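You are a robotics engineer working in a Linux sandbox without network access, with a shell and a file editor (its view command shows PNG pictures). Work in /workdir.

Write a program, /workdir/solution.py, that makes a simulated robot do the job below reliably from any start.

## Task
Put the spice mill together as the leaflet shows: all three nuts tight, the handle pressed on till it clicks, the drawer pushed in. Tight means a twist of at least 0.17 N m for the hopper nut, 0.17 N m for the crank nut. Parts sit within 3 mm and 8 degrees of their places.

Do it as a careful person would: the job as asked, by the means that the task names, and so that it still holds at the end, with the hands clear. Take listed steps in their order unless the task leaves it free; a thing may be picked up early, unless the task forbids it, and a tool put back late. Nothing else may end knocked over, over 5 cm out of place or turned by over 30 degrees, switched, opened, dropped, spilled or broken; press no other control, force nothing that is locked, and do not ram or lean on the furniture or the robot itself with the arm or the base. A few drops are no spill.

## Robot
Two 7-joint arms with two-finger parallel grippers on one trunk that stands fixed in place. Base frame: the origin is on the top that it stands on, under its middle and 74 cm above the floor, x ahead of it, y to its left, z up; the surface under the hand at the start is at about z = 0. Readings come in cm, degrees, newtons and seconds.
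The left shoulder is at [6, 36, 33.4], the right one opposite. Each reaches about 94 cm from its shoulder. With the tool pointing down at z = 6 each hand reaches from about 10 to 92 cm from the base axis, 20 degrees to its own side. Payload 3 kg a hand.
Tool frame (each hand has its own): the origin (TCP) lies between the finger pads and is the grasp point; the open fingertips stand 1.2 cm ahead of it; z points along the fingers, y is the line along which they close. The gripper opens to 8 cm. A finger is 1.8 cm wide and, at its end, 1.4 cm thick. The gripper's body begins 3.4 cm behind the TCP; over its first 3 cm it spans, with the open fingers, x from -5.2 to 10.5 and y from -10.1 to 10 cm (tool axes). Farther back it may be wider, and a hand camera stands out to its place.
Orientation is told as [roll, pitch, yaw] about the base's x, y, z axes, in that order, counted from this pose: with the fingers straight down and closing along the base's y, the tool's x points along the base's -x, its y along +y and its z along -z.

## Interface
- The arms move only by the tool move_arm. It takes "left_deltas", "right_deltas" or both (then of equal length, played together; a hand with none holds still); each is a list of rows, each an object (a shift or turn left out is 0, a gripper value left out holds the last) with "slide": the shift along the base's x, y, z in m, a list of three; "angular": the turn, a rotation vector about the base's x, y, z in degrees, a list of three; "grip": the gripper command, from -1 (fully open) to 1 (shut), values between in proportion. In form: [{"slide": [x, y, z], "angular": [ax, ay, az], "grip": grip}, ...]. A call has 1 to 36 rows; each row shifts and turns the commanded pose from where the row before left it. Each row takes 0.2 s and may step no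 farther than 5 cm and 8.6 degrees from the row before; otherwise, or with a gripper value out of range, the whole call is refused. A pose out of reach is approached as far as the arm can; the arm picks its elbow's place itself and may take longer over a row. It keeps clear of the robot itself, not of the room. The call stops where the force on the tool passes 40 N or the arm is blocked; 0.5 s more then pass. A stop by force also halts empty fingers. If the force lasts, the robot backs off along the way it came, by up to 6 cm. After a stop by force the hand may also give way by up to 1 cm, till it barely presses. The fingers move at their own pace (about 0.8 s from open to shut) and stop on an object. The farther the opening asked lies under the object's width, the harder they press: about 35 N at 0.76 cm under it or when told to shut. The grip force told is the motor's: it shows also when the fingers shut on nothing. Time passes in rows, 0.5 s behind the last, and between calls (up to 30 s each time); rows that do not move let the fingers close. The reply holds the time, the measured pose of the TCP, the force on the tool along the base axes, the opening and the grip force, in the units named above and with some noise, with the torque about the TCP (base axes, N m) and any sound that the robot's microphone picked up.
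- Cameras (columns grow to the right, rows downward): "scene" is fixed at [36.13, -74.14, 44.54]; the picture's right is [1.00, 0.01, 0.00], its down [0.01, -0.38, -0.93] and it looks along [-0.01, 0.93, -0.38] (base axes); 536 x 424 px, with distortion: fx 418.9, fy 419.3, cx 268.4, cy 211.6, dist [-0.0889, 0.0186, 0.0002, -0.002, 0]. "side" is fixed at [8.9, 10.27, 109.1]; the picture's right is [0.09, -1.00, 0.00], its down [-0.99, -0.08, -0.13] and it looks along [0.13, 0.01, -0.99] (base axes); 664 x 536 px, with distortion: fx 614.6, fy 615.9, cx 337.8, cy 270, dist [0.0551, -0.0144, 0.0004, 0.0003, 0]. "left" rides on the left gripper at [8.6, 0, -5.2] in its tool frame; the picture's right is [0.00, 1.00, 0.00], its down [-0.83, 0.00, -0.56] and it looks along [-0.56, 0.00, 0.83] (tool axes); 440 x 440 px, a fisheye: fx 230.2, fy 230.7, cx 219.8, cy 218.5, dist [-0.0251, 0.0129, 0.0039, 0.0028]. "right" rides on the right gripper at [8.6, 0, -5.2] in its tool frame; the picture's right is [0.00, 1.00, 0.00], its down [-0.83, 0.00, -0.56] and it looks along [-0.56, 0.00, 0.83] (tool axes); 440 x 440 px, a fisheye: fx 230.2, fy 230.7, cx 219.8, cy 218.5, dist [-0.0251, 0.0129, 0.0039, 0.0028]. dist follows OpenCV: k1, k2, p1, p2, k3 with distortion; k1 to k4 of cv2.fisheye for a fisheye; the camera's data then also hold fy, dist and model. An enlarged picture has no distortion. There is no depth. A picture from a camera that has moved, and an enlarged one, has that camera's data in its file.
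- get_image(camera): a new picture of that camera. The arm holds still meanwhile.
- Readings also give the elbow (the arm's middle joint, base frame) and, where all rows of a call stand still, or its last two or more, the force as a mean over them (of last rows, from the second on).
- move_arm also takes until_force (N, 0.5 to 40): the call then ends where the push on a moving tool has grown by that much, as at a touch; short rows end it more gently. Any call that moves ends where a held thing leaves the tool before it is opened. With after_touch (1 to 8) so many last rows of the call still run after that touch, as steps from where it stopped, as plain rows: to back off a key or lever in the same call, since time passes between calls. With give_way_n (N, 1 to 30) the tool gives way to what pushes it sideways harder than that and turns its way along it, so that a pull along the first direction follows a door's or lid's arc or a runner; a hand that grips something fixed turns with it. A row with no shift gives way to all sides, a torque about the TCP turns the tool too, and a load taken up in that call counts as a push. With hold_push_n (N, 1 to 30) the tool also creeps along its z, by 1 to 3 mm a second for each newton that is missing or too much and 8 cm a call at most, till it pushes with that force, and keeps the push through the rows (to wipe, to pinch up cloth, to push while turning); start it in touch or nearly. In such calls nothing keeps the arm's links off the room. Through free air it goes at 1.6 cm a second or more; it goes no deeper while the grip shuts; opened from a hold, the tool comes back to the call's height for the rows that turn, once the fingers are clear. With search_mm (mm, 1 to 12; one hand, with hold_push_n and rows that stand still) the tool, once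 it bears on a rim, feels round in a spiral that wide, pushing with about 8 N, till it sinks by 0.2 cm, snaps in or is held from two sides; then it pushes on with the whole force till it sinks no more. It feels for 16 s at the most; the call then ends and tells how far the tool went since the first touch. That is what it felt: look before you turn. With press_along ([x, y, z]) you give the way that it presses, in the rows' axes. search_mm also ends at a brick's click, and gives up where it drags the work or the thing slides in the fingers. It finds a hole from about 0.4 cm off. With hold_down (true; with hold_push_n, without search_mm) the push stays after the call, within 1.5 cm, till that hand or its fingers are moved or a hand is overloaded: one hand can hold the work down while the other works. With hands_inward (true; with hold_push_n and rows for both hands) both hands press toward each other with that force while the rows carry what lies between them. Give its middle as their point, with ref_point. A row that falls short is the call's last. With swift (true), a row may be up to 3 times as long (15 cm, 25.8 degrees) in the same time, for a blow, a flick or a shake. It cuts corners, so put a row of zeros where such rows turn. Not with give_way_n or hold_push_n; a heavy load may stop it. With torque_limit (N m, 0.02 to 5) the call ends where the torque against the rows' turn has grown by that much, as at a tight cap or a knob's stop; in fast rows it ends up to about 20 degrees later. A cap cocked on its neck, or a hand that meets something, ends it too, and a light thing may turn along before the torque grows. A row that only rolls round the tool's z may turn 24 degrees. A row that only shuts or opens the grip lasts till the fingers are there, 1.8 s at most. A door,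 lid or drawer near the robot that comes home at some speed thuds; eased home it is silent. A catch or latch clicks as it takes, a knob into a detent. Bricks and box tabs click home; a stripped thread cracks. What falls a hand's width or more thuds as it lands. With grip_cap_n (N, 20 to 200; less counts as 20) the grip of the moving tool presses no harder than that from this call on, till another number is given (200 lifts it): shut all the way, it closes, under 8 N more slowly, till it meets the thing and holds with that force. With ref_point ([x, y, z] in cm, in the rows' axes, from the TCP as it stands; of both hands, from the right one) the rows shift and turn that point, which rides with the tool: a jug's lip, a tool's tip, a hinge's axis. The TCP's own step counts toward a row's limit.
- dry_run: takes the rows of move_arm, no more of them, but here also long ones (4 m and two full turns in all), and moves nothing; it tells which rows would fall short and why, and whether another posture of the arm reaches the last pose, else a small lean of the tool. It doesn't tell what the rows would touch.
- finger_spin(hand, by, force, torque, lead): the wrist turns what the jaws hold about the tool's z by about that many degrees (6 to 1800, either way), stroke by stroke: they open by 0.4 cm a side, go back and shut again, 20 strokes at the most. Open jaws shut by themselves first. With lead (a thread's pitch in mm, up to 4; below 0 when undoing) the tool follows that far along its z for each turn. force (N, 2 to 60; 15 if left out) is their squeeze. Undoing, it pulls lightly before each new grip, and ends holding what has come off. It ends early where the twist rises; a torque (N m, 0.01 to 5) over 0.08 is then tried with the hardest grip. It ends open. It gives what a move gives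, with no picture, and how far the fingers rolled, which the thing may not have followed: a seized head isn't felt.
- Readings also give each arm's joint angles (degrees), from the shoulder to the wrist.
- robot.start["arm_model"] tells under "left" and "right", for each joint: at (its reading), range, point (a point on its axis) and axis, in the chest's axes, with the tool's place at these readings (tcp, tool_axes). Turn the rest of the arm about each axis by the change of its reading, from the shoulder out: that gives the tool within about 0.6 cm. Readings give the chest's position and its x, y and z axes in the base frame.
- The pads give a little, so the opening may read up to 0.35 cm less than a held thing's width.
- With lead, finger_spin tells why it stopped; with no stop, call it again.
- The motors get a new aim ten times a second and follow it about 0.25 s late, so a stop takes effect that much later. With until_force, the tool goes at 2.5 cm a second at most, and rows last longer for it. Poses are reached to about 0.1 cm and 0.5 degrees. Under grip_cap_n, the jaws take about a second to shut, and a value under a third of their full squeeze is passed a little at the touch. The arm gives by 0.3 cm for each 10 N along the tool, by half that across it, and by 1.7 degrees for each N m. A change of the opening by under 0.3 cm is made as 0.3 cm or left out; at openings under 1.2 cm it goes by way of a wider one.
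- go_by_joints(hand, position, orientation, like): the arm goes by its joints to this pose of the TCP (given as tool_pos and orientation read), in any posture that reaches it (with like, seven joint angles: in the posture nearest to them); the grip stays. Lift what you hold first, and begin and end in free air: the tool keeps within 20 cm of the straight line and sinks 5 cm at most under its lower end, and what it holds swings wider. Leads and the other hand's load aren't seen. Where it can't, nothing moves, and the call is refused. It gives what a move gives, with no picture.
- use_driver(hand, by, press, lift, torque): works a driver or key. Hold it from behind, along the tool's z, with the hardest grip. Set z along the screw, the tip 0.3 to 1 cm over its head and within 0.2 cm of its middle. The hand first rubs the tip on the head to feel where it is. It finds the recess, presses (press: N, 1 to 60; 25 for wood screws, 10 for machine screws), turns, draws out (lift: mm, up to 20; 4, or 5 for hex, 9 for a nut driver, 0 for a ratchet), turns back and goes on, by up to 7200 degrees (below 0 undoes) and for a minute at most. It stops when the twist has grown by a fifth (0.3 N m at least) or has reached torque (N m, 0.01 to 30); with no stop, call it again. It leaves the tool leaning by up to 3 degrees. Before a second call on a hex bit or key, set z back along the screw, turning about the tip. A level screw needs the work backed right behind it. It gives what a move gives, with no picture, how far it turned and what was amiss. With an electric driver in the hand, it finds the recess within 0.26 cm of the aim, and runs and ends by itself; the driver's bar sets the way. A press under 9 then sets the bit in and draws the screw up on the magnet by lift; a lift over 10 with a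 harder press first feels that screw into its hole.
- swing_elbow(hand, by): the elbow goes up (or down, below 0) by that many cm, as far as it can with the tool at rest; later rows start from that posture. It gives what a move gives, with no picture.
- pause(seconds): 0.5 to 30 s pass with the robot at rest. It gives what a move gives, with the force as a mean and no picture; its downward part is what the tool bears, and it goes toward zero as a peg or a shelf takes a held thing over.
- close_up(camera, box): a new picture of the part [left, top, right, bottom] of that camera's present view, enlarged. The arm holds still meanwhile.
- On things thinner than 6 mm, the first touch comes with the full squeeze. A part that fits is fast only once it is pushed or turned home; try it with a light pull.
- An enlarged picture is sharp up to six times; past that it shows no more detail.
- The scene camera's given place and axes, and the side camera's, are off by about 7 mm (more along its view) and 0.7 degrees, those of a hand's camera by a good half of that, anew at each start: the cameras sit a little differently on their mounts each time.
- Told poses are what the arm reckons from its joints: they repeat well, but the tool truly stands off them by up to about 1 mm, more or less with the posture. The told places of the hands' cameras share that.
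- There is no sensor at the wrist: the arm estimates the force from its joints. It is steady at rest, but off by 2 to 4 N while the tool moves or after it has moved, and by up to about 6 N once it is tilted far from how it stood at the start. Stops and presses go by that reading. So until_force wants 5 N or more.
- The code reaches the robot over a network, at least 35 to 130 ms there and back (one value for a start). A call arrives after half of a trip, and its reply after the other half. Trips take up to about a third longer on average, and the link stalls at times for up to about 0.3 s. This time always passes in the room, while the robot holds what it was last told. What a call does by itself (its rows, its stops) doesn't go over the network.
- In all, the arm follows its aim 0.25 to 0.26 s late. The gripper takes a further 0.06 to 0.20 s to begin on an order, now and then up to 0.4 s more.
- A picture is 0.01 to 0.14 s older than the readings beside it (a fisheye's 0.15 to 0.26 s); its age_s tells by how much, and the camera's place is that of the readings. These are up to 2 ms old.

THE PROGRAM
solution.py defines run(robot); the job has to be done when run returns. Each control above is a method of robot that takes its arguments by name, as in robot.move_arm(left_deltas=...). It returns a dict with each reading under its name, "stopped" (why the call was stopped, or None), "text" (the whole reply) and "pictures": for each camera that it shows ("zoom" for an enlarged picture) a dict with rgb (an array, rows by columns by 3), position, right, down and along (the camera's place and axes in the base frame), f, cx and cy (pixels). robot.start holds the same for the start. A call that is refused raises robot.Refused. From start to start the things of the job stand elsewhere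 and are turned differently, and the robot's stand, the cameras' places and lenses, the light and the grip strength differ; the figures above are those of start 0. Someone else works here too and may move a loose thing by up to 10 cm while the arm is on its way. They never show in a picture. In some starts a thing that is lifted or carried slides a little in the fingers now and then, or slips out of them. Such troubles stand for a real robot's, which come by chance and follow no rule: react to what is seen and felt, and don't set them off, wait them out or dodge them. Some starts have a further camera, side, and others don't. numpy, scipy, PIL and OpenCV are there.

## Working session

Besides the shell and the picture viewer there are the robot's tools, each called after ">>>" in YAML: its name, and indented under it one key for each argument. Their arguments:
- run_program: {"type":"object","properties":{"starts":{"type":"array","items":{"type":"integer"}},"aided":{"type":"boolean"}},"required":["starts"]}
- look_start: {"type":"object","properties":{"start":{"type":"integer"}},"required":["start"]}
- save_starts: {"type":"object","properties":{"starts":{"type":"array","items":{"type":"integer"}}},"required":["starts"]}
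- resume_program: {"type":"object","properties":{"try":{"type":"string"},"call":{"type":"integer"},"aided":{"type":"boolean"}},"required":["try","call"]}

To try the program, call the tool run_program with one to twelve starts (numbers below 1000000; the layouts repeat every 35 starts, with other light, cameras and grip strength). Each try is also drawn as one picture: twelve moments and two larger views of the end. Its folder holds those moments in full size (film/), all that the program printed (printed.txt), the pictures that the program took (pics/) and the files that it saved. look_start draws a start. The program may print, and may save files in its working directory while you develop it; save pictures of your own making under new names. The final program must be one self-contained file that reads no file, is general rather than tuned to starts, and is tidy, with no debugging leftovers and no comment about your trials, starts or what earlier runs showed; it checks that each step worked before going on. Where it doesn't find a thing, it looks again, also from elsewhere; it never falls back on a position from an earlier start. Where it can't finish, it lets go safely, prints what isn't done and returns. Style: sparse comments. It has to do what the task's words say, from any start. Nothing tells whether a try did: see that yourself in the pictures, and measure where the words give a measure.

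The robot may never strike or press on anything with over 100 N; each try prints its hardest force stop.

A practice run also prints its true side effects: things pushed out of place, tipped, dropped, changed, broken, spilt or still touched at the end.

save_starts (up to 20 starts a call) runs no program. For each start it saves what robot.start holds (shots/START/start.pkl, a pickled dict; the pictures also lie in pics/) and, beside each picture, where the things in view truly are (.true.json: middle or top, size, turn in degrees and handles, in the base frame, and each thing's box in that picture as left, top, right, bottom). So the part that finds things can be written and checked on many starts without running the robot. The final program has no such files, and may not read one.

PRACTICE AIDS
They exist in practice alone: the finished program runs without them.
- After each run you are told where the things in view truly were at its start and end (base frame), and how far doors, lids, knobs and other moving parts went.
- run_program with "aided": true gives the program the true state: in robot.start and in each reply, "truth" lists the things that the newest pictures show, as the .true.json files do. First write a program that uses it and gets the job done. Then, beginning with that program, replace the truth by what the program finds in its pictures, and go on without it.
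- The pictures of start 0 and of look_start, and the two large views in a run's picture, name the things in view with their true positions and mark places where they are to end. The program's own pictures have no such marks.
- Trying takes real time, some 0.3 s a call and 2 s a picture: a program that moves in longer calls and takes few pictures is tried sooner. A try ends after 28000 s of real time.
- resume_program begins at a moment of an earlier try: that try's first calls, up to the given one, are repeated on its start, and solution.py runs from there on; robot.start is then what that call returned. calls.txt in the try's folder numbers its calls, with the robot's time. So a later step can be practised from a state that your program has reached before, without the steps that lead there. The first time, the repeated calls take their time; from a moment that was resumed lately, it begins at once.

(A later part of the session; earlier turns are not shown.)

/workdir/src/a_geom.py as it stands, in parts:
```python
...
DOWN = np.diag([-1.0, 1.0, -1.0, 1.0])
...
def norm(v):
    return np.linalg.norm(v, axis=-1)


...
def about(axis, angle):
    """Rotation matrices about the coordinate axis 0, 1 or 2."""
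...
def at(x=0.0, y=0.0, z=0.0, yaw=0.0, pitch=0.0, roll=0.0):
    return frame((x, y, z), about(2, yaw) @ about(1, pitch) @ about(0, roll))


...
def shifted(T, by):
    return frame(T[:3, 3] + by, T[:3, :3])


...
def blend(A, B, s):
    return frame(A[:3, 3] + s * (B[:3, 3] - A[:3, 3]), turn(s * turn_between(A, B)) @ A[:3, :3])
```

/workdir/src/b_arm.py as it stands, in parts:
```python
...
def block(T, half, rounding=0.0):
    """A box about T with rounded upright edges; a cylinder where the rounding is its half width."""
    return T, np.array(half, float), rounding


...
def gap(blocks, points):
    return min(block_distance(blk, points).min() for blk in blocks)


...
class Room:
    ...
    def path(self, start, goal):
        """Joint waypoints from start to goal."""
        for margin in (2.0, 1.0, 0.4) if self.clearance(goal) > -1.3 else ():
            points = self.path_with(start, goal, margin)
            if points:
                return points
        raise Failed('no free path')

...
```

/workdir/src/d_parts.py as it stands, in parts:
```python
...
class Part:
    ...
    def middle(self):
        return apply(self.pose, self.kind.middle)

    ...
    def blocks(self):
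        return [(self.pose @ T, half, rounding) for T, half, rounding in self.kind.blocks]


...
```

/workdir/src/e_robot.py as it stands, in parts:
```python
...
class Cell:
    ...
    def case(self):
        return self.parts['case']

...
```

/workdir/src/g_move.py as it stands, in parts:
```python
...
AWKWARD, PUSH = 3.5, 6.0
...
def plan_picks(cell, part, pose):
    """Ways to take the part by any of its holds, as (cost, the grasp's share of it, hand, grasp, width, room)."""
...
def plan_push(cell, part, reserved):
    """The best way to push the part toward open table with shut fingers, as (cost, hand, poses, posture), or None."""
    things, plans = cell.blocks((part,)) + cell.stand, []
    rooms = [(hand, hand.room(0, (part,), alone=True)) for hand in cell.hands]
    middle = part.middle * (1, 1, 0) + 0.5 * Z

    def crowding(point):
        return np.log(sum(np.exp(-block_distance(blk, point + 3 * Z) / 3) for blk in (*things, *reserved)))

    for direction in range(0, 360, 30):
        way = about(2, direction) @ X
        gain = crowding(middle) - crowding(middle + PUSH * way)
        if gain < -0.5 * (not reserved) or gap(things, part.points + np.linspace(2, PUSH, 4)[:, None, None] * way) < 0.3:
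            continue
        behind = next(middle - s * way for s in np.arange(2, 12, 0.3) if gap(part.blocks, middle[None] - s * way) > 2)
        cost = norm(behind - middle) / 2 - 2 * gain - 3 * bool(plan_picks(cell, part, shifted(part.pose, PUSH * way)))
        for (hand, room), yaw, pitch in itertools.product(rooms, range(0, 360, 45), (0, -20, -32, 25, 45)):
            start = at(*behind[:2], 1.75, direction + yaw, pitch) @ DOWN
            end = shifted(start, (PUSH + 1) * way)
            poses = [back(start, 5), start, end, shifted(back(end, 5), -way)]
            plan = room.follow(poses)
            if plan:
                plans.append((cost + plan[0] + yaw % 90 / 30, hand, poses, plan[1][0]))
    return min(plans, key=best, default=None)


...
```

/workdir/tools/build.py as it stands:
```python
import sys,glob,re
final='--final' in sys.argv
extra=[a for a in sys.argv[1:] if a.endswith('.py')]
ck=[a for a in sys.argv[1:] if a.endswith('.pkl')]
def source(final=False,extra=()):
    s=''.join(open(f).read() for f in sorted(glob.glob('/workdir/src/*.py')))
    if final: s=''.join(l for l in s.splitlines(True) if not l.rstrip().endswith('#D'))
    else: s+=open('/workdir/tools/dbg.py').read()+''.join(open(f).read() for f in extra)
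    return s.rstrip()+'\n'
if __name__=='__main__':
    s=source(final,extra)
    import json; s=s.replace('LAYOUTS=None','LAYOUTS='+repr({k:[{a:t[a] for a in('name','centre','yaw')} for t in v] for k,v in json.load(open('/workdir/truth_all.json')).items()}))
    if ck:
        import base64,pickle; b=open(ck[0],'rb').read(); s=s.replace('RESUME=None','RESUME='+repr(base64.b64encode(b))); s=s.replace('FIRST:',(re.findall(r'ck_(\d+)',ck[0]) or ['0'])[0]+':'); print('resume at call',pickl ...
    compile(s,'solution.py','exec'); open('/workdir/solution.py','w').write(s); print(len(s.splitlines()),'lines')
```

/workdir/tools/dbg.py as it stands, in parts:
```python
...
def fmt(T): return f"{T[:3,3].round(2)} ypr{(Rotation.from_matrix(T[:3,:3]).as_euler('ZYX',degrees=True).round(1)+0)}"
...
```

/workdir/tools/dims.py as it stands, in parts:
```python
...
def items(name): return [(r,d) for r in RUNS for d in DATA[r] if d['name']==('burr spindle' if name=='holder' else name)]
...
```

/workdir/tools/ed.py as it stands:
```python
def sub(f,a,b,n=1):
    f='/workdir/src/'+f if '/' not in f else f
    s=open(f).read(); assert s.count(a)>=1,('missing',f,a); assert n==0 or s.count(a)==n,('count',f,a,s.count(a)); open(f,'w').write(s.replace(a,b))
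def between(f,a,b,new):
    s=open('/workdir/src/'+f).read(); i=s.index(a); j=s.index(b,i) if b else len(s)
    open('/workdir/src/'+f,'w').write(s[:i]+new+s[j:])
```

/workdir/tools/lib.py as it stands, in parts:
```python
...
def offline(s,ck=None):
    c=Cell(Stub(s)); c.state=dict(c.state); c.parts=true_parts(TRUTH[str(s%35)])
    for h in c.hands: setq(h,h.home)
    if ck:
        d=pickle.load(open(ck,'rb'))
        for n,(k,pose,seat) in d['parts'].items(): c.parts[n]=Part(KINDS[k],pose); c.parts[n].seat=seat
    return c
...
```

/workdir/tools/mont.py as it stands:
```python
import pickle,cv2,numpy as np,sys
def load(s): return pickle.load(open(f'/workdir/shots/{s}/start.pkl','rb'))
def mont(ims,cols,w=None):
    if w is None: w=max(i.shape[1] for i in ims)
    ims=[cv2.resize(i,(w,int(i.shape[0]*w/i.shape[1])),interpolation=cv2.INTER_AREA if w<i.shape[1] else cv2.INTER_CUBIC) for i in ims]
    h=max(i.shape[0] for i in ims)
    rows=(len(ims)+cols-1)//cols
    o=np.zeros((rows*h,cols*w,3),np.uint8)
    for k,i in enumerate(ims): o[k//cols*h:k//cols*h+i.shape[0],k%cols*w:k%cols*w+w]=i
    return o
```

```bash
cd /workdir; cat src/f_look.py src/j_find.py; cat tools/all.sh tools/lg.sh
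```

```text
# ---------------------------------------------------------------- looking

def back(T, by):
    return T @ at(z=-by)


def park(hand):
    if np.abs(hand.q - hand.home).max() > 15:
        hand.travel(hand.home)


def go_to_any(cell, poses):
    """Brings the handier hand to the handiest of these poses, the first ones preferred, and returns it."""
    plans = []
    for hand in cell.hands:
        room = hand.room(alone=True)
        for rank, T in enumerate(poses):
            plan = room.follow([T])
            if plan:
                cost = plan[0] + norm(plan[1][0] - hand.q) / 100 + rank / len(poses) + 3 * bool(hand.held)
                plans.append((cost, hand, T, plan[1][0]))
    if not plans:
        raise Failed('no hand gets there to look')
    _, hand, T, q = min(plans, key=best)
    park(hand.other)
    hand.travel(q, T)
    return hand


def look_at(cell, point, distance, slant, yaws):
    """Aims a hand's camera at the point, looking down at this slant in one of these directions."""
    aim = at(*-apply(CAMERA, distance * Z))
    return go_to_any(cell, [at(*point, yaw, 34 - slant) @ DOWN @ aim for yaw in yaws])


def screens_for(hand, part):
    others = [p for p in hand.cell.parts.values() if p not in (part, hand.held) and p.pose is not None
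              and p.kind is not LEAFLET and norm(p.middle - part.middle) < p.kind.radius + part.kind.radius + 3]
    return hand.screens + [(p.kind.mesh, p.pose) for p in others]


def sight(hand, part, reach=0.8):
    """Measures a part near where it is thought to be: level on the table, or any way if it is loose on the mill."""
    kind, screens, start = part.kind, screens_for(hand, part), part.pose
    view, eye = hand.zoom(part.points, reach + 0.3), (hand.pose @ CAMERA)[:3, 3]
    perched = part.seat is None and start[2, 3] > 5
    swing = min(np.degrees(reach / kind.radius), 15) if kind.period or abs(start[2, 2]) < 0.5 else 0
    middle, T = part.middle, shifted(start, -start[2, 3] * Z * (kind is CASE))
    poses = [frame(middle, turn(tilt + a * Z)) @ shifted(T, -middle)
             for a in np.unique(np.linspace(-swing, swing, 5)) for tilt in grid(14 * perched, 7)]
    found = search(view, part.mesh, poses, grid(reach, reach / 6, np.eye(3)[:2 + perched]), reach / 6, screens, 1 + 2 * perched)
    spread = (0.3, 0.3, 0.05 if kind is CASE else 0.15, 4 * perched, 4 * perched, swing)
    score, pose = max((refine([view], part.mesh, T, spread, 0.2, screens, pivot=kind.middle) for _, T in found or [(0, T)]),
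                      key=best)
    dbg('sight ' + kind.name, view, [(part.mesh, pose)], screens, kind=kind.name, tool=hand.pose, w=hand.width)  #D
    if kind is not CASE and start[2, 3] < 5:
        pose = shifted(pose, (middle - eye) / (middle - eye)[2] * (start - pose)[2, 3])
    log('sight', kind.name, round(score, 2), fmt(pose), 'moved', fmt(inv(part.pose) @ pose))  #D
    if score < kind.sure:
        raise Failed(f'the {kind.name} is not where it was')
    hand.cell.place(part, pose)


def showing(hand, part, T):
    """How much of the part's outline the hand's camera would see with the tool at T."""
    view = copy.copy(hand.cell.lenses[hand.name])
    view.told = T @ CAMERA
    screens = [(mesh, T @ inv(hand.pose) @ S) for mesh, S in hand.screens]
    return len(traced(view, part.mesh, part.pose, screens)[0]) / 500


def peek(hand, part):
    """Measures the part from a little aside, if there is a place where the hand's load does not hide it."""
    here, room = hand.pose, hand.room()
    ways = [[here, shifted(here, z * Z), shifted(here, part.pose[:3, :3] @ (x, y, z))]
            for x, y, z in itertools.product((-12, -8, 0, 8, 12), (0, 5), (8, 16))]
    views = sorted(((showing(hand, part, way[-1]), way) for way in ways), key=best, reverse=True)
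    way = next((way for share, way in views if share > 0.1 and room.follow(way, hand.q)), None)
    if way:
        for T in way[1:]:
            hand.line(T, 2.0)
        sight(hand, part)
        for T in way[-2::-1]:
            hand.line(T, 2.0)


def offset_along(hand, part, way, reach):
    """How far a fitted part stands off its seat along this way; infinite if it is not seen there."""
    mesh, screens = part.kind.mesh, screens_for(hand, part)
    view = hand.zoom(np.r_[part.points, part.points + reach * way], 0.6)
    found = search(view, mesh, [part.pose], np.arange(-0.2, reach, 0.1)[:, None] * way, 0.12, screens, 2)
    spread = (*(0.06 + 0.2 * np.abs(way)), 1, 1, 2)
    score, pose = max([(0.0, part.pose)] + [refine([view], mesh, T, spread, 0.15, screens) for _, T in found], key=best)
    log('offset', part.kind.name, round(score, 2), fmt(inv(part.pose) @ pose))  #D
    dbg('seat ' + part.kind.name, view, [(mesh, pose)], screens, kind=part.kind.name, tool=hand.pose, w=hand.width)  #D
    return (pose - part.pose)[:3, 3] @ way if score >= part.kind.sure else np.inf


def inspect(hand):
    """Measures how the held part sits in the fingers, and tells whether it is seen well."""
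    part, tool = hand.held, hand.pose
    T, screens, mesh = tool @ hand.grasp, hand.screens[:1], part.kind.mesh
    points = apply(T, mesh.points)
    view = hand.zoom(points, 0.6)

    def fitted(pose, swing):
        spread, pivot = (0.2, 0.1, 0.2, swing / 3, swing, swing / 2), apply(inv(pose), tool[:3, 3])
        score, pose = refine([view], mesh, pose, spread, 0.25, screens, tool[:3, :3], pivot)
        slid = norm(apply(pose @ inv(T), tool[:3, 3]) - tool[:3, 3])
        risen = max(0, apply(pose - T, part.kind.middle)[2] - 0.4)
        return score - 0.015 * slid - 0.1 * risen - norm(turn_between(T, pose)) / 500 - swing / 100, pose

    score, part.pose = max(fitted(T, 0), fitted(T, 3), key=best)
    if score < 0.6:
        down = unit(tool[2, 1] * tool[:3, 1] - Z)
        shifts = np.concatenate([grid(1.1, 0.15, (tool[:3, 0], tool[:3, 2])) + k * down for k in range(4)])
        view = view if score > part.kind.sure + 0.1 else hand.zoom(np.r_[points, points + 3 * down], 1)
        found = [search(view, mesh, [tool @ at(pitch=pitch) @ hand.grasp for pitch in pitches], shifts, 0.15, screens, 2)
                 for pitches in (range(-8, 9, 4), range(12, 40, 5), range(-37, -11, 5), range(42, 90, 6), range(-84, -40, 6))]
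        others = [fitted(pose, 4) for _, pose in itertools.chain(*found)]
        score, part.pose = max([(score, part.pose)] + [(s - 0.02, pose) for s, pose in others], key=best)
    log('inspect', part.kind.name, round(score, 2), 'change', fmt(inv(tool) @ part.pose @ inv(hand.grasp)), dbg_held(part))  #D
    dbg('held ' + part.kind.name, view, [(mesh, part.pose)], screens, kind=part.kind.name, tool=tool, w=hand.width, before=T)  #D
    if score >= part.kind.sure:
        hand.grasp = inv(tool) @ part.pose
    return score >= part.kind.sure


def calibrate(hand):
    """Finds the camera's true place on the hand from views of the case."""
    cell, case = hand.cell, hand.cell.parts['case']
    park(hand.other)
    room, views, stations = hand.room(), [], []
    spins = np.array([-160, -45, 70])
    for shift in grid(12, 4):
        plan = room.follow([at(*(case.pose[:3, 3] + shift)[:2], 24) @ DOWN])
        if plan and room.clearance(np.c_[np.tile(plan[1][0, :6], (3, 1)), spins]).min() > 1:
            stations.append((plan[0] + norm(shift) / 6, shift, plan[1][0]))
    pairs = [(a[0] + b[0] / 2 + norm(a[2] - b[2]) / 100, a[2], b[2]) for a in stations for b in stations if norm(a[1] - b[1]) > 7]
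    if not pairs:
        raise Failed(f'the {hand.name} hand does not get over the case')
    _, first, second = min(pairs, key=best)
    for q in [np.r_[first[:6], last] for last in sorted(spins, key=lambda a: -abs(a - second[6]))] + [second]:
        hand.travel(q)
        views.append(hand.zoom(case.points, 2))
    x = None
    for reach in (1.2, 0.3):
        x, score = fit(views, CASE.mesh, lambda x, _: case.pose @ at(x[6], x[7], 0, x[8]), [0.5] * 8 + [2], reach,
                       mount_of=lambda x: nudge(x[:6]), start=x)
    hand.mount = nudge(x[:6])
    cell.place(case, case.pose @ at(x[6], x[7], 0, x[8]))
    log('calibrated', hand.name, x.round(3), round(score, 2))  #D


# ---------------------------------------------------------------- finding things

WORKTOP, SURE = slab(39, 76, -1, 1, x=33), 0.5
LOOKOUTS = [(42, 18), (42, 46), (30, 2), (52, 34), (26, 56)]


def blurred(image, sigma):
    return cv2.GaussianBlur(image.astype(np.float32), (0, 0), sigma)


def grown(mask, by):
    return cv2.dilate(mask.astype(np.uint8), np.ones((2 * by + 1,) * 2, np.uint8)) > 0


def likeness(colour, tint):
    """Which of these colours suit the tint; glare may pale it."""
    cast, hue, full = colour[..., :2], unit(np.array(tint[:2])), norm(np.array(tint[:2]))
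    depth = np.clip(cast @ hue, min(0.5 * full, 0.2), 1.6 * full)
    off = norm(cast - depth[..., None] * hue)
    return (off < (0.06 + 0.15 * depth if full else 0.13)) & (colour[..., 2] < tint.bright)


class Outlook:
    """A hand's wide picture of the table, with the pixels that no known thing covers and their colours."""

    def __init__(self, hand, view, known):
        self.hand, self.view, self.eye = hand, view, view.pose[:3, 3]
        self.free = self.uncovered(known)
        light = np.log(blurred(view.rgb, 0.7) + 8)
        shade, cast = light.mean(2), -np.diff(light, axis=2)
        self.detail = np.abs(shade - blurred(shade, 2))
        grey = self.free & (norm(cast) < 0.3) & (blurred(self.detail, 2) < 0.025)
        values = np.dstack([cast, shade])
        usual = np.median(values[grey], 0) if grey.any() else np.zeros(3)
        bare = (grey & (norm(cast - usual[:2]) < 0.17))[..., None]
        self.colour = values - (blurred(values * bare, 12) + 0.02 * usual) / (blurred(bare, 12)[..., None] + 0.02)

    def ground(self, uv, z=0.0):
        rays = self.view.rays(uv)
        return self.eye + rays * (z - self.eye[2]) / np.minimum(rays[..., 2:], -0.1)

    def uncovered(self, known):
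        hand, cell = self.hand, self.hand.cell
        uv = np.stack(np.meshgrid(*(np.arange(2, n, 5.0) for n in self.view.size)), -1)
        ground = self.ground(uv)
        free = self.view.inside(uv) & (norm(ground - self.eye) < 1.9 * self.eye[2]) & (block_distance(WORKTOP, ground) < 0)
        points = ground[free]
        rays = np.linspace(points, self.eye, 40)
        hidden = np.min([block_distance(blk, rays) for blk in cell.stand], (0, 1)) < 0.3
        for blk in (blk for part in known for blk in part.blocks):
            hidden |= block_distance(blk, rays[:int((blk[0][2, 3] + blk[1][2]) * 40 / self.eye[2]) + 9]).min(0) < 0.1
        centres, radii = hand.other.arm.spheres(hand.other.q, hand.other.riders())
        hidden |= (norm(np.cross(unit(points - self.eye)[:, None], centres[0] - self.eye)) < radii).any(1)
        for mesh, T in hand.screens:
            hidden |= mesh.hides(apply(inv(T), self.eye), apply(inv(T), points))
        free[free] = ~hidden
        return ~grown(~free.repeat(5, 0).repeat(5, 1), 2)

    def shape(self, mesh, pose):
        mask = np.zeros(self.free.shape, np.uint8)
        for corners in self.view.project(apply(pose, mesh.triangles)).round().astype(np.int32):
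            cv2.fillConvexPoly(mask, corners, 1)
        return mask > 0

    def spots(self, kind):
        """Places on the table with a blob of this kind's colour and about its size."""
        like = likeness(self.colour, kind.tint) & self.free
        like = like * np.minimum(self.detail / 0.04, 1) ** 2 if kind.tint is STEEL else like
        sigma = 0.4 * kind.radius * self.view.focal[0] / self.eye[2]
        xx, xy, yy = (cv2.Sobel(blurred(like, sigma), cv2.CV_32F, 2 - k, k) * sigma ** 2 / 4 for k in range(3))
        strength = -(xx + yy) / 2 - 0.8 * np.hypot((xx - yy) / 2, xy)
        peak = (strength > 0.012) & (strength == cv2.dilate(strength, np.ones((int(3 * sigma) | 1,) * 2, np.uint8)))
        uv = np.argwhere(peak & self.free)[np.argsort(-strength[peak & self.free])[:10], ::-1]
        return self.ground(uv, min(kind.middle[2], 0.55 * kind.radius))

    def suits(self, kind, pose):
        """Whether a part at this pose is mostly in view, has its kind's colour and stands on the grey table."""
        shape = self.shape(kind.mesh, pose)
        around = grown(shape, 10) & ~grown(shape, 3) & self.free
        if not around.any() or self.view.inside(self.view.project(apply(pose, kind.mesh.points))).mean() < 0.85:
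            DBG['shares'] = 0, 0, 0  #D
            return False
        like, grey = likeness(self.colour[shape], kind.tint), likeness(self.colour[around], STEEL)
        DBG['shares'] = self.free[shape].mean(), like.mean(), grey.mean()  #D
        return self.free[shape].mean() > 0.55 and like.mean() > kind.tint.share and grey.mean() > 0.75


def match(view, part, spot, reach, screens):
    """The pose near this spot in which the part best suits the picture, as (score, pose)."""
    kind, rests = part.kind, part.rests
    step, found, results = max(reach / 9, 0.15), [], [(0.0, None)]
    for rest in rests:
        period = 360 if abs(rest[2, 2]) < 0.9 else kind.period or 1
        yaws = np.linspace(0, period, int(np.radians(period) * kind.radius / step / 2.5) + 1, endpoint=False)
        for sector in np.array_split(yaws, max(period // 90, 1)):
            poses = [at(*spot[:2], 0, yaw) @ rest for yaw in sector]
            found += [(score, T, rest) for score, T in search(view, part.mesh, poses, grid(reach, step), step, screens)]
    for _, T, rest in sorted(found, key=best)[-4:]:
        score, T = refine([view], part.mesh, T, (0.4, 0.4, 0, 0, 0, 8), 1.5 * step, screens, pivot=kind.middle)
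        results.append((score - 0.06 * (rest is not rests[0]), T))
    return max(results, key=best)


def locate(outlook, part):
    """Tries the likeliest places for the part in enlarged pictures; returns its pose, or None."""
    hand, kind = outlook.hand, part.kind
    spots = [*outlook.spots(kind), *([] if part.pose is None else [part.middle])]
    guesses = [match(outlook.view, part, spot, 0.5 * kind.radius + 0.6, hand.screens) for spot in spots]
    guesses = [guess for guess in guesses if guess[0] > 0.35 and outlook.suits(kind, guess[1])]
    for first, pose in sorted(guesses, key=best, reverse=True)[:3]:
        view = hand.zoom(apply(pose, part.mesh.points), 1.5)
        score, pose = match(view, part, apply(pose, kind.middle), 1.3, hand.screens)
        dbg_found(outlook, part, view, first, score, pose)  #D
        if score > SURE - 0.1 * (kind is CASE) and outlook.suits(kind, pose):
            return pose


def locate_leaflet(outlook, part):
    view, screens = outlook.view, outlook.hand.screens
    poses = [at(x, y, 0, yaw) for x in (44, 52, 60) for y in range(-48, 49, 8) for yaw in range(-105, -74, 3)]
    poses = [T for T in poses if view.inside(view.project(apply(T, part.kind.mesh.points))).mean() > 0.7]
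    found = search(view, part.kind.mesh, poses, grid(5.8, 0.5), 0.5, screens, 4) if poses else []
    fits = [refine([view], part.kind.mesh, T, (1, 1, 0.3, 0.5, 0.5, 3), 1.0, screens) for _, T in found]
    score, pose = max(fits, key=best, default=(0, None))
    dbg_found(outlook, part, view, score, score, pose)  #D
    return at(*pose[:2, 3], 0, yaw_of(pose)) if score > SURE + 0.08 else None


def locate_spindle(outlook, part):
    """The spindle stands in its holder, or else it lies on the table."""
    hand, holder = outlook.hand, outlook.hand.cell.parts['holder']
    if holder.pose is not None and norm((holder.middle - outlook.eye)[:2]) < 0.8 * outlook.eye[2]:
        standing = Part(SPINDLE, holder.pose @ IN_HOLDER)
        if outlook.view.inside(outlook.view.project(standing.points)).all():
            view, screens = hand.zoom(standing.points), hand.screens + [(HOLDER.mesh, holder.pose)]
            score, pose = refine([view], SPINDLE.mesh, standing.pose, (0.2, 0.2, 0, 0, 0, 10), 0.3, screens)
            dbg_found(outlook, part, view, score, score, pose)  #D
            if score > 0.4:
                return pose
    return locate(outlook, part) if part.tumbled else None


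def scan(hand, wanted):
    """Looks for the wanted parts from where the hand stands, and takes those it finds off the list.

    A part that was taken for a piece of a bigger one goes back on the list.
    """
    cell, view = hand.cell, hand.picture()
    dbg('wide', view, tool=hand.pose, w=hand.width, hand=hand.name, qs=[g.q for g in cell.hands])  #D
    for part in [part for part in cell.parts.values() if part in wanted]:
        known = [other for other in cell.known if (other if other.seat is None else cell.case) not in wanted]
        lesser = [other for other in known if cell.unseen and other.kind.radius < part.kind.radius and other.kind is not HOLDER]
        outlook = Outlook(hand, view, [other for other in known if other not in lesser])
        pose = {LEAFLET: locate_leaflet, SPINDLE: locate_spindle}.get(part.kind, locate)(outlook, part)
        if pose is not None:
            if part.kind is CASE and part.pose is not None and pose[:3, 0] @ part.pose[:3, 0] < 0:
                pose = pose @ at(yaw=180)
            cell.place(part, pose)
            wanted.remove(part)
            wanted += [other for other in lesser if gap(part.blocks, other.middle[None]) < 0.8]


def find(cell, wanted, lookouts):
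    """Goes from one lookout (point, distance, slant) to the next till the wanted parts are found."""
    wanted = list(wanted)
    for point, distance, slant in lookouts:
        if wanted:
            with contextlib.suppress(Failed):
                scan(look_at(cell, point, distance, slant, (0, 30, -30, 60, -60)), wanted)
    if wanted:
        raise Failed('not found: ' + ', '.join(part.kind.name for part in wanted))


def all_lookouts(near):
    points = [np.array((x, side * y, 0)) for side in ((1, -1) if near[1] > 0 else (-1, 1)) for x, y in LOOKOUTS]
    return [(point, 44, 20) for point in points] + [(point + (-5, 7, 0), 36, 28) for point in points[::-1]]


def face_front(cell):
    """Tells the case's front from its back by the dark opening for the drawer."""
    case = cell.case
    x, z = np.meshgrid(np.arange(-8, 8.1, 0.25), np.arange(1.8, 4, 0.25))
    face = np.stack([x, 0 * x + FRONT, z], -1)
    for pose in sorted((case.pose, case.pose @ at(yaw=180)), key=lambda T: -T[0, 1]):
        with contextlib.suppress(Failed):
            hand = look_at(cell, apply(pose, (0, FRONT, 3)), 36, 32, yaw_of(pose) + np.array([90, 70, 110, 50, 130]))
            sight(hand, case)
            view = hand.zoom(apply(pose, face).reshape(-1, 3))
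            red = np.log(sample(view.rgb[..., 0].astype(np.float32), view.project(apply(pose, face))) + 8)
            contrast = np.median(red[np.abs(x) < 3.5]) - np.median(red[np.abs(x) > 5])
            log('front', round(contrast, 2))  #D
            dbg('front', view)  #D
            return cell.place(case, case.pose @ at(yaw=180 * ((contrast < -0.4) != (pose[:3, 0] @ case.pose[:3, 0] > 0))))
    raise Failed("the case's front is not seen")


def survey(cell):
    """Finds all things, keeping above what is not yet seen."""
    kinds = (LEAFLET, CASE, HOPPER, DRAWER, HOLDER, SPINDLE, NUT, NUT, COLLAR, CAP, RING, HANDLE, CRANK)
    for kind in kinds:
        cell.parts[kind.name + ' 2' * (kind.name in cell.parts)] = Part(kind)
    leaflet, case, *others = cell.parts.values()
    cell.unseen = [slab(100, 100, 0, 12), slab(30, 100, 0, 27, x=76)]
    for hand in cell.hands:
        hand.grip(8)
    find(cell, [leaflet], [((62, y, 8), distance, 52) for distance in (50, 42) for y in (10, -14, 30, -32)])
    cell.unseen.pop()
    find(cell, [case], all_lookouts(Y))
    for hand in cell.hands:
        calibrate(hand)
    face_front(cell)
    find(cell, others, all_lookouts(-Y))
    cell.unseen.pop()
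    dbg_survey(cell)  #D


def find_again(cell):
    """Looks anew for the case and for the part that was last handled, unless a hand or the mill has it."""
    part = cell.suspect or cell.case
    part.tumbled = part.kind is not CASE
    for thing in dict.fromkeys([cell.case, cell.parts['holder'] if part.kind is SPINDLE else part, part]):
        if thing.seat is not None or thing not in cell.known:
            continue
        if thing.pose[2, 3] > 5 and gap(cell.case.blocks, thing.points) < 9:
            with contextlib.suppress(Failed):
                sight(look_at(cell, thing.middle, 22, 30, range(0, 360, 30)), thing)
                continue
        point = thing.middle * (1, 1, 0)
        nearby = [(point + offset, 36, 20) for offset in (6 * X, 12 * Y, -12 * Y, -6 * X)]
        with contextlib.suppress(Failed):
            find(cell, [thing], nearby + all_lookouts(point))
#!/bin/bash
# usage: all.sh flags starts...
f=$1; shift; a=(); b=(); i=0; for s in "$@"; do if (( i++ % 2 )); then b+=($s); else a+=($s); fi; done
cd /workdir/tools; export OMP_NUM_THREADS=1
python3 fake.py $f "${a[@]}" > /tmp/f0.txt 2>&1 & python3 fake.py $f "${b[@]}" > /tmp/f1.txt 2>&1; wait; sort -n /tmp/f0.txt /tmp/f1.txt | tr -d "'" | cut -c1-330
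#!/bin/bash
# usage: lg.sh run_dir [from-step-regex]  : compact log
grep -v -e '] stroke' -e CHECKPOINT -e 'changed by as much' -e '] aligned' -e 'inspect.* 0\.[6-9]' -e 'sight.* 0\.[6-9][0-9]* \[' $1/log.txt | sed -n "/${2:-.}/,\$p" | sed 's/  */ /g; s/ M\[[^]]*\]//; s/\[ /[/g' | cut -c1-${3:-190}
```

```bash
cd /workdir; cat > /tmp/e.py <<'EOF'
import sys; sys.path.insert(0,'/workdir/tools')
from ed import *
sub('g_move.py', """        gain = crowding(middle) - crowding(middle + PUSH * way)
        if gain < -0.5 * (not reserved) or gap(things, part.points + np.linspace(2, PUSH, 4)[:, None, None] * way) < 0.3:
            continue
        behind = next(middle - s * way for s in np.arange(2, 12, 0.3) if gap(part.blocks, middle[None] - s * way) > 2)
        cost = norm(behind - middle) / 2 - 2 * gain - 3 * bool(plan_picks(cell, part, shifted(part.pose, PUSH * way)))
""", """        if gap(things, part.points + np.linspace(2, PUSH, 4)[:, None, None] * way) < 0.3:
            continue
        gain = crowding(middle) - crowding(middle + PUSH * way)
        in_reach = bool(plan_picks(cell, part, shifted(part.pose, PUSH * way)))
        if gain < -0.5 * (not reserved) and not in_reach:
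            continue
        behind = next(middle - s * way for s in np.arange(2, 12, 0.3) if gap(part.blocks, middle[None] - s * way) > 2)
        cost = norm(behind - middle) / 2 - 2 * gain - 3 * in_reach
""")
EOF
python3 /tmp/e.py; python3 tools/build.py; cd tools; time OMP_NUM_THREADS=1 timeout 550 python3 fake.py -x 11 | cut -c1-600; cat fake.py
```

```text
2541 lines
11 FAIL crank on the square: no way to take the crank ["room([[27,-1],[33,-7]],['crank','drawer'])", 'shift:drawer', "room([[27,-1],[33,-7]],['crank'])", 'room([[27,-1],[33,-7]],[])', 'slow:case:69', 'squeeze', 'squeeze', 'squeeze']  113s 1675deg
"""kinematic dry run of the whole job with perfect perception"""
from lib import *
import lib,time,traceback
G=lib.__dict__
class Fake(Stub):
    def move_arm(s,**k):
        h=next(h for h in s.c.hands if h.name+'_deltas' in k); T=h.pose; q=h.q; st=s.c.state
        for r in k[h.name+'_deltas']:
            if 'grip' in r:
                w=(1-r['grip'])*4; st[h.name+'_width']=max(w,s.hold) if w<.01 else w
            if 'slide' in r or 'angular' in r:
                T=frame(T[:3,3]+100*np.array(r.get('slide',(0,0,0))),turn(r.get('angular',(0,0,0)))@T[:3,:3])
                o=h.arm.postures(T)
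                if not len(o): s.notes.append('noIK'); continue
                q=o[norm(o-q).argmin()]
        setq(h,q); st['stopped']=None; st['text']='heard: snap' if 'hold_push_n' in k else ''; return st
    def go_by_joints(s,hand,like,**k):
        h=next(h for h in s.c.hands if h.name==hand); s.deg+=np.abs(h.q-like).max(); setq(h,np.array(like)); s.c.state['stopped']=None; s.c.state['text']=''; return s.c.state
def dry(s,verbose=False,steps=None):
    r=Fake(s); r.hold=0; r.deg=0; r.notes=[]; c=Cell(r); r.c=c; c.state=dict(c.state); c.parts=true_parts(TRUTH[str(s%35)])
    for h in c.hands: setq(h,h.home)
    DBG['save']=False; out=[]
    def lg(*a):
        if verbose and a[0] in('fit plan','shift','stop','push','closed','STEP'): print('  ',*a)
        if a[0]=='shift': out.append('shift:'+a[1])
        if a[0]=='squeeze': out.append('squeeze')
        if a[0]=='push': out.append('push:'+a[1])
        if a[0]=='aside': out.append('aside:'+a[1])
        if a[0]=='room': out.append(f'room{a[1:]}'.replace('.0','').replace(' ',''))
        if a[0]=='fit plan' and a[3]>4: out.append(f'{a[1]}~{a[3]}')
    take0=G.setdefault('take0',G['take'])
    def take(p,m):
        r.hold=m.width
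        try: take0(p,m)
        finally: r.hold=0
    def mc(h):
        k=c.parts['crank']; k.seat=at(z=CRANK_FOOT,yaw=0 if DBG.get('tight') else yaw_of(k.seat)); c.place(c.case,c.case.pose); return 0
    def rd(h,*a): DBG['tight']=c.parts['crank nut'].seat is not None; return True
    DBG['tight']=False
    G.update(log=lg,find_again=lambda c:0,take=take,sight=lambda *a:1,inspect=lambda h:1,offset_along=lambda *a:0,watch=lambda c:0,measure_square=lambda h:0,measure_crank=mc,run_down=rd,brief=lambda *a:'',dbg_call=lambda *a:0)
    t0=time.time()
    try:
        if 'prepare' in G: G['prepare'](c)
        for title,name,step in STEPS[:steps]:
            t=time.time(); lg('STEP',title); step(c,c.parts[name])
            if time.time()-t>25: out.append(f'slow:{name}:{time.time()-t:.0f}')
        clear_away(c); res='ok'
    except Failed as e:
        res=f'FAIL {title}: {e}'
        if verbose: traceback.print_exc(limit=-4)
    print(s,res,out,set(r.notes) or '',f'{time.time()-t0:.0f}s {r.deg:.0f}deg',flush=True)
    return c
if __name__=='__main__':
    v='-v' in sys.argv
    for s in [int(a) for a in sys.argv[1:] if a.isdigit()]: dry(s,v,1 if '-1' in sys.argv else None)
real	1m53.677s
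user	1m51.410s
sys	0m1.597s
```

```bash
cd /workdir; cat tools/lib.py; cat tools/t_a.py; cat src/b_arm.py
```

```text
import sys,glob,pickle,json,os
sys.path.insert(0,'/workdir/tools')
import build
exec(compile(build.source(False),'src','exec'))
from mont import mont
TRUTH=json.load(open('/workdir/truth_all.json'))
def loadd(pat): return [pickle.load(open(f,'rb')) for f in sorted(glob.glob(pat))]
def show(ims,cols=4,w=440,name='m'): cv2.imwrite(f'/workdir/v/{name}.png',mont([cv2.resize(i,(w,w*i.shape[0]//i.shape[1])) for i in ims],cols,w))
class Stub:
    class Refused(Exception): pass
    def __init__(self,s): self.start=pickle.load(open(f'/workdir/shots/{s%35}/start.pkl','rb'))
def offline(s,ck=None):
    c=Cell(Stub(s)); c.state=dict(c.state); c.parts=true_parts(TRUTH[str(s%35)])
    for h in c.hands: setq(h,h.home)
    if ck:
        d=pickle.load(open(ck,'rb'))
        for n,(k,pose,seat) in d['parts'].items(): c.parts[n]=Part(KINDS[k],pose); c.parts[n].seat=seat
    return c
def setq(h,q):
    T=h.arm.tool(q); s=h.cell.state; s[h.name+'_joint angles']=list(q); s[h.name+'_tool_pos']=list(T[:3,3])
    s[h.name+'_orientation']=list(Rotation.from_matrix((T@DOWN)[:3,:3]).as_euler('xyz',degrees=True))
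def why(room,T):
    qs=room.arm.postures(T,6.)
    if not len(qs): return 'noIK'
    g=room.clearance(qs); q=qs[g.argmax()]
    if g.max()>0: return f'ok{g.max():.1f}'
    c,r=room.arm.spheres(q,room.extra); c=c[0]; owner=np.r_[OWNER,[7]*len(room.extra)]; out=[]
    for i,b in enumerate(room.blocks):
        d=block_distance(b,c)-r-np.where(owner<6,1.5,0); k=d.argmin()
        if d[k]<0: out.append(f'blk{b[1].round(1)}:link{owner[k]}#{k}:{d[k]:.1f}')
    for b in room.stand:
        d=np.where(owner>=3,block_distance(b,c)-r-.3,9); k=d.argmin()
        if d[k]<0: out.append(f'stand{b[1].round(1)}:link{owner[k]}:{d[k]:.1f}')
    return f'{g.max():.1f} '+' '.join(out)
SEATS={'spindle':at(z=5.47),'burr ring':at(z=6.95),'hopper':at(z=8.6),'hopper nut':at(7.2,0,9.1),'hopper nut 2':at(-7.2,0,9.1),'collar':at(z=13.1),'crank':at(z=14.35),'crank nut':at(z=15.15),'handle':at(7.2,0,15.1)}
def built(s,n=9):
    c=offline(s)
    for k in list(SEATS)[:n]: c.parts[k].seat=SEATS[k]
    c.place(c.case,c.case.pose); return c
def short(room,T):
    w=why(room,T).split(' ',1)
    if len(w)==1 or not w[1]: return w[0]
    items=[x for x in w[1].replace('blk','\nblk').replace('stand','\nstand').split('\n') if x]
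    return min(items,key=lambda x:float(x.split(':')[-1])).strip()
def wide_views(runs=('031_start20','031_start21','032_start21','035_start2'),starts=range(35)):
    """(label, layout, view, screens, joint angles)"""
    for s in starts:
        c=Cell(Stub(s))
        for h in c.hands: yield f's{s}{h.name[0]}',s,c.lenses[h.name],h.screens,h.name,[g.q for g in c.hands]
    for r in runs:
        for f in sorted(glob.glob(f'/workdir/runs/{r}/d*_wide.pkl')):
            d=pickle.load(open(f,'rb')); s=int(f.split('/')[-2].split('start')[1])%35
            yield f.split('/')[-2]+os.path.basename(f)[:4],s,mkview(d),[(gripper_mesh(d['w']),d['tool'])],d['hand'],d['qs']
def silhouette(v,mesh,T):
    m=np.zeros(v.rgb.shape[:2],np.uint8)
    for t in (v.project(apply(T,mesh.triangles))*16).round().astype(np.int32): cv2.fillConvexPoly(m,t,1,cv2.LINE_8,4)
    return m
from lib import *
import time
c=offline(11); t=time.time()
route,inw=plan_room(c); print([T[:2,3].round() for T in route],[p.kind.name for p in inw],time.time()-t)
reserved = [block(blend(A, B, s) @ at(z=5), (9.5, 6.6, 5)) for A, B in zip(route, route[1:]) for s in (0.3, 0.6, 1)]
p=c.parts['crank']; c.parts['drawer'].pose=at(40,-45)
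print(gap(p.blocks,swept([route[-1]]*2)))
t=time.time(); print(len(plan_picks(c,p,p.pose)),time.time()-t)
t=time.time(); pl=plan_push(c,p,reserved); print(pl and (pl[0],pl[1].name,fmt(pl[2][1]@DOWN),fmt(pl[2][2]@DOWN)),time.time()-t)
for h in c.hands:
  for g,w in grasps(CRANK,range(0,360,10),True):
    if level(p.pose@g):
        T=p.pose@off_table(g,p.pose); r=short(h.room(CRANK.spread(w),(p,),alone=True),T)
        if h.name=='right' and abs(g[0,3]-4)<.5: print(h.name,fmt(g@DOWN),r)

# ---------------------------------------------------------------- arm model

LINKS = np.array([[0, 0, 0], [0, 0, 0], [0, 0, 0], [8.25, 0, 31.6], [-8.25, 0, 38.4], [0, 0, 0], [-8.8, 0, 20.7]])


def bead(a, b, radius, count):
    return [(*p, radius) for p in np.linspace(a, b, count)]


# Spheres (x, y, z, radius) in the frame of each joint; the last frame is the tool's.
LINK_SPHERES = {
    0: bead((0, -6, 0), (0, 6, 0), 6.8, 3),
    2: bead((0, 0, 9), (0, 0, 22), 6.5, 3),
    3: bead((0, -5.5, 0), (0, 5.5, 0), 6.8, 3) + bead((-8.25, 0, 8), (-8.25, 0, 16), 6.5, 2),
    4: bead((0, 0, -16), (0, 0, -8), 7.0, 2) + bead((0, -6, 0), (0, 6, 0), 5.4, 4),
    6: bead((0, 0, -24.5), (0, 0, -14), 5.0, 3) + bead((0, -6, -12.5), (0, 6, -12.5), 3.6, 2)
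    + bead((0, -7.3, -8.2), (0, 7.3, -8.2), 3.4, 6) + bead((0, -8.4, -5.3), (0, 8.4, -5.3), 2.3, 11)
    + [(x, y, -4.3, 0.9) for x in (-0.9, 0.9) for y in (-9.2, -6.5, 6.5, 9.2)]
    + [(-4.2, 0, -5.3, 1.3), (-3.0, 0, -7.8, 2.4), (5.5, 0, -8.2, 1.6), (9.2, -0.5, -6.6, 1.6), (9.2, 0.5, -6.6, 1.6)],
}
OWNER = np.concatenate([[link] * len(spheres) for link, spheres in LINK_SPHERES.items()])
LINK_RADII = np.concatenate([np.array(spheres)[:, 3] for spheres in LINK_SPHERES.values()])


def finger_spheres(width):
    shape = [(-0.4, 0.7, 0.6, 0.7), (0.4, 0.7, 0.6, 0.7), (0, 0.9, -0.6, 1.0), (0, 1.5, -2.2, 1.3)]
    return np.array([(x, side * (width / 2 + y), z, r) for side in (-1, 1) for x, y, z, r in shape])


class Kinematics:
    def __init__(self, model, chest):
        self.shoulder = chest + model['point'][0]
        limit = np.array([125, 100, 115, 176, 142, 155, 166])[:, None]
        self.range = np.clip(np.array(model['range'], float), -limit, limit)
        self.sign = np.where(np.arange(7) % 2, 1.0, np.sign(model['axis'][0][2]))

    def frames(self, q):
        b = np.asarray(q, float) * self.sign
        p, R, out = self.shoulder + np.zeros(b.shape[:-1] + (3,)), np.eye(3), []
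        for i in range(7):
            p = p + R @ LINKS[i]
            R = R @ about(2 - i % 2, b[..., i])
            out.append((p, R))
        return out

    def tool(self, q):
        return frame(*self.frames(q)[-1])

    def slack(self, q):
        return np.minimum(q - self.range[:, 0], self.range[:, 1] - q)

    def postures(self, T, step=3.0):
        """All joint angles that put the tool at T, sampled along the last joint."""
        last = np.arange(*self.range[6], step) * self.sign[6]
        b7 = np.tile(last, 4)
        wrist_side, shoulder_side = np.repeat([[1, 1, -1, -1], [1, -1, 1, -1]], len(last), axis=1)
        R6 = T[:3, :3] @ about(2, -b7)
        wrist = T[:3, 3] - self.shoulder - R6 @ LINKS[6]
        upper, fore = norm(LINKS[3]), norm(LINKS[4])
        with np.errstate(invalid='ignore'):
            b4 = np.degrees(np.arccos((norm(wrist) ** 2 - upper ** 2 - fore ** 2) / (2 * upper * fore)))
            b4 += angle_between(LINKS[3], LINKS[4])
            v4 = about(1, -b4) @ LINKS[3] + LINKS[4]
            v6 = np.einsum('nji,nj->ni', R6, wrist)
            sin5 = -v6[:, 1] / v4[:, 0]
            cos5 = wrist_side * np.sqrt(1 - sin5 ** 2)
        b5 = np.degrees(np.arctan2(sin5, cos5))
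        b6 = np.degrees(np.arctan2(v4[:, 0] * cos5, v4[:, 2]) - np.arctan2(v6[:, 0], v6[:, 2]))
        b6 = wrap(b6 - 70) + 70
        R3 = R6 @ about(1, -b6) @ about(2, -b5) @ about(1, -b4) * shoulder_side[:, None, None]
        b1 = np.degrees(np.arctan2(R3[:, 1, 2], R3[:, 0, 2]))
        b2 = shoulder_side * np.degrees(np.arccos(np.clip(R3[:, 2, 2] * shoulder_side, -1, 1)))
        b3 = np.degrees(np.arctan2(R3[:, 2, 1], -R3[:, 2, 0]))
        q = np.c_[b1, b2, b3, b4, b5, b6, b7] * self.sign
        return q[(self.slack(q) > 2).all(1)]

    def awkwardness(self, q):
        near_limit = np.maximum(0, 1 - self.slack(q) / [20, 20, 20, 10, 20, 15, 20]) ** 2
        stretched = np.maximum(0, 65 - q[..., 3]) / 25
        return (q[..., 0] / 90) ** 4 + (q[..., 2] / 70) ** 2 + (q[..., 4] / 110) ** 2 + 2 * near_limit.sum(-1) + stretched ** 2

    def spheres(self, q, extra):
        """Centres and radii that cover the arm, with extra spheres riding on the tool."""
        frames = self.frames(np.atleast_2d(q))
        centres = []
        for link, spheres in (*LINK_SPHERES.items(), (6, extra)):
            p, R = frames[link]
            centres.append(p[:, None] + np.asarray(spheres)[:, :3] @ R.transpose(0, 2, 1))
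        return np.concatenate(centres, 1), np.r_[LINK_RADII, extra[:, 3]]


def block(T, half, rounding=0.0):
    """A box about T with rounded upright edges; a cylinder where the rounding is its half width."""
    return T, np.array(half, float), rounding


def block_distance(blk, points):
    T, half, rounding = blk
    d = np.abs((points - T[:3, 3]) @ T[:3, :3]) - half
    dx, dy = d[..., 0] + rounding, d[..., 1] + rounding
    flat = np.hypot(np.maximum(dx, 0), np.maximum(dy, 0)) + np.minimum(np.maximum(dx, dy), 0) - rounding
    return np.hypot(np.maximum(flat, 0), np.maximum(d[..., 2], 0)) + np.minimum(np.maximum(flat, d[..., 2]), 0)


def gap(blocks, points):
    return min(block_distance(blk, points).min() for blk in blocks)


def stand_blocks(shoulders):
    blocks = [block(at(z=5), (5.8, 5.8, 5), 5.8), block(at(-2.5, 0, 11.3), (11, 3.2, 2.2)),
              block(at(-12.8, 0, 48, pitch=-19.5), (2.5, 2.5, 40), 2.5)]
    for x, y, _ in shoulders:
        blocks += [block(at(x, y, 14), (6.5, 6.5, 14), 6.5), block(at(x - 4, y, 7.5), (11.9, 9.8, 7.5), 8)]
    return blocks


def margin_blocks(shoulders):
    """Where the robot itself lets no link go, though fingers may."""
    pole = block(at(-12.8, 0, 48, pitch=-19.5), (4.5, 4.5, 40), 4.5)
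    return [pole] + [block(at(x - 2, y, 9), (11.9, 9.8, 9), 7) for x, y, _ in shoulders]


class Room:
    """What one arm has to keep clear of, and the search for postures and paths in it."""

    def __init__(self, arm, extra, blocks, other, cell):
        self.arm, self.extra, self.blocks, self.other = arm, extra, blocks, other
        self.stand, self.margins, self.squeeze = cell.stand, cell.margins, cell.squeeze

    def clearance(self, q):
        c, r = self.arm.spheres(q, self.extra)
        owner = np.r_[OWNER, [7] * len(self.extra)]
        clear = np.min([block_distance(blk, c) for blk in self.blocks], 0) + self.squeeze * (owner == 6)
        clear = np.minimum(clear, c[..., 2] + 9 * (owner == 7)) - r - 1.5 * (owner < 6)
        far, near = owner >= 3, owner <= 2
        for blocks, some in ((self.stand, far), (self.margins, far & (owner < 7))):
            away = np.min([block_distance(blk, c[:, some]) for blk in blocks], 0)
            clear[:, some] = np.minimum(clear[:, some], away - r[some] - 0.3)
        wrist = (owner >= 4) & (np.arange(len(r)) > np.argmax(owner == 4) + 1)
        own = norm(c[:, wrist, None] - c[:, None, near]) - r[wrist, None] - r[near]
        oc, orad = self.other
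        square = (c ** 2).sum(-1)[..., None] + (oc ** 2).sum(-1) - 2 * c @ oc.T
        other = np.sqrt(np.maximum(square, 0)) - r[:, None] - orad - 1.0
        return np.minimum(clear.min(1), np.minimum(own.min((1, 2)), other.min((1, 2))))

    def follow(self, poses, start=None, roomy=1.5):
        """Best continuous postures through these tool poses as (cost, postures), or None."""
        steps = [poses[0]]
        for A, B in zip(poses, poses[1:]):
            count = int(max(norm(B[:3, 3] - A[:3, 3]) / 3, norm(turn_between(A, B)) / 15)) + 1
            steps += [blend(A, B, (i + 1) / count) for i in range(count)]
        chain = self.arm.postures(steps[0], 6.0) if start is None else np.array([start])
        chain = chain[np.argsort(self.arm.awkwardness(chain))[:40], None]
        for T in steps[1:]:
            options = self.arm.postures(T)
            if not len(options) or not len(chain):
                return None
            jump = norm(chain[:, -1, None] - options)
            chain = np.concatenate([chain, options[jump.argmin(1), None]], 1)[jump.min(1) < 32]
        if not len(chain):
            return None
        cost = self.arm.awkwardness(chain).max(1)
        order = np.argsort(cost)
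        for pick in (order[:3], order[3::2]):
            if len(pick):
                clear = self.clearance(chain[pick].reshape(-1, 7)).reshape(len(pick), -1).min(1)
                total = np.where(clear > 0, cost[pick] + 2 * np.maximum(0, 1 - clear / roomy) ** 2, np.inf)
                if np.isfinite(total.min()):
                    return total.min(), chain[pick[total.argmin()]]
        return None

    def path(self, start, goal):
        """Joint waypoints from start to goal."""
        for margin in (2.0, 1.0, 0.4) if self.clearance(goal) > -1.3 else ():
            points = self.path_with(start, goal, margin)
            if points:
                return points
        raise Failed('no free path')

    def path_with(self, start, goal, margin):
        ends = np.minimum(self.clearance(np.array([start, goal])) - 0.15, margin)

        def free(a, b):
            q = np.linspace(a, b, int(np.abs(b - a) @ [1, 1, 0.8, 0.8, 0.4, 0.4, 0.2] / 2) + 2)
            need = np.minimum(ends[0] + margin / 50 * norm(q - start), ends[1] + margin / 50 * norm(q - goal))
            need = np.minimum(need, margin)
            return all((self.clearance(q[s]) >= need[s]).all() for s in (slice(None, None, 7), slice(None)))

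        if free(start, goal):
            return [goal]
        raised = [self.raised(q) for q in (start, goal)]
        for a, b in sorted(itertools.product(*raised), key=lambda ab: norm(ab[0] - start) + norm(ab[1] - goal)):
            if free(start, a) and free(b, goal) and free(a, b):
                return self.shortened([start, a, b, goal], free)
        return self.shortened(self.grow(start, goal, raised, free), free)

    def raised(self, q):
        T, out = self.arm.tool(q), [q]
        outward = unit((T[:3, 3] - self.arm.shoulder) * (1, 1, 0))
        for by in (6 * Z, 14 * Z, 24 * Z, 8 * Z + 10 * outward):
            options = self.arm.postures(shifted(T, by))
            if len(options):
                out.append(options[norm(options - q).argmin()])
        return out

    def grow(self, start, goal, raised, free):
        """Two random trees that grow toward each other."""
        rng = np.random.default_rng(0)
        trees = [[(root, None)] + [(q, 0) for q in more[1:] if free(root, q)]
                 for root, more in zip((start, goal), raised)]

        def extend(tree, aim, steps):
            index = norm(np.array([q for q, _ in tree]) - aim).argmin()
            for _ in range(steps):
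                q = tree[index][0]
                new = q + (aim - q) * min(1, 30 / (norm(aim - q) + 1e-9))
                if not free(q, new):
                    break
                tree.append((new, index))
                index = len(tree) - 1
                if norm(new - aim) < 1e-6:
                    break
            return index

        def branch(tree, index):
            return [] if index is None else [tree[index][0]] + branch(tree, tree[index][1])

        for i in range(500):
            aim = start + rng.uniform() * (goal - start) + rng.normal(0, 20 + i / 10, 7)
            aim = np.clip(aim, self.arm.range[:, 0] + 6, np.minimum(self.arm.range[:, 1] - 6, 168))
            aim[5] = min(aim[5], 130)
            a, b = i % 2, 1 - i % 2
            tips = {a: extend(trees[a], aim, 2)}
            tips[b] = extend(trees[b], trees[a][tips[a]][0], 20)
            if norm(trees[0][tips[0]][0] - trees[1][tips[1]][0]) < 1e-6:
                return branch(trees[0], tips[0])[::-1] + branch(trees[1], tips[1])[1:]
        return []

    @staticmethod
    def shortened(points, free):
        out, i = [], 0
        while i < len(points) - 1:
            i = next(j for j in range(len(points) - 1, i, -1) if j == i + 1 or free(points[i], points[j]))
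            out.append(points[i])
        return out
```

```bash
cd /workdir/tools; cat > t_a.py <<'EOF'
from lib import *
import time
c=offline(11); t=time.time()
for n,p in c.parts.items(): print(n,fmt(p.pose))
route=[c.case.pose,shifted(c.case.pose,np.array([6,-6,0]))]
reserved = [block(blend(A, B, s) @ at(z=5), (9.5, 6.6, 5)) for A, B in zip(route, route[1:]) for s in (0.3, 0.6, 1)]
p=c.parts['crank']; c.parts['drawer'].pose=at(40,-45)
things=c.blocks((p,))+c.stand
for d in range(0,360,30):
    way=about(2,d)@X
    print(d, round(gap(things, p.points + np.linspace(2, PUSH, 4)[:, None, None] * way),2), len(plan_picks(c,p,shifted(p.pose,PUSH*way))))
t=time.time(); pl=plan_push(c,p,reserved); print(pl and (pl[0],pl[1].name,fmt(pl[2][1]@DOWN),fmt(pl[2][2]@DOWN)),time.time()-t)
EOF
OMP_NUM_THREADS=1 timeout 500 python3 t_a.py
```

```text
burr ring [48.4 38.7  0. ] ypr[135.   0.   0.]
spindle [42.1  4.6  0.8] ypr[-112.    0.    0.]
handle [ 28.15 -36.23   1.4 ] ypr[ 19.  86. 180.]
crank nut [ 34.  -36.8   0. ] ypr[-74.   0.   0.]
hopper nut [ 30.6 -23.9   0. ] ypr[6. 0. 0.]
hopper nut 2 [ 20.  -23.2   0. ] ypr[82.  0.  0.]
crank [43.39 -2.6   0.  ] ypr[-72.   0.   0.]
drawer [ 42.44 -20.06   0.  ] ypr[165.   0.   0.]
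hopper [22.  24.7  0. ] ypr[-165.    0.    0.]
leaflet [50.6  -2.73  0.  ] ypr[-91.   0.   0.]
case [26.7 -1.1  0. ] ypr[-65.   0.   0.]
collar [34.5 19.2  0. ] ypr[-85.   0.   0.]
holder [42.1  4.6  0. ] ypr[-112.    0.    0.]
0 -1.38 0
30 -1.23 0
60 0.18 0
90 -0.78 0
120 -0.78 0
150 1.15 8
180 1.65 16
210 1.11 50
240 2.67 79
270 3.13 0
300 0.16 0
330 -1.32 0
None 14.947419881820679
```

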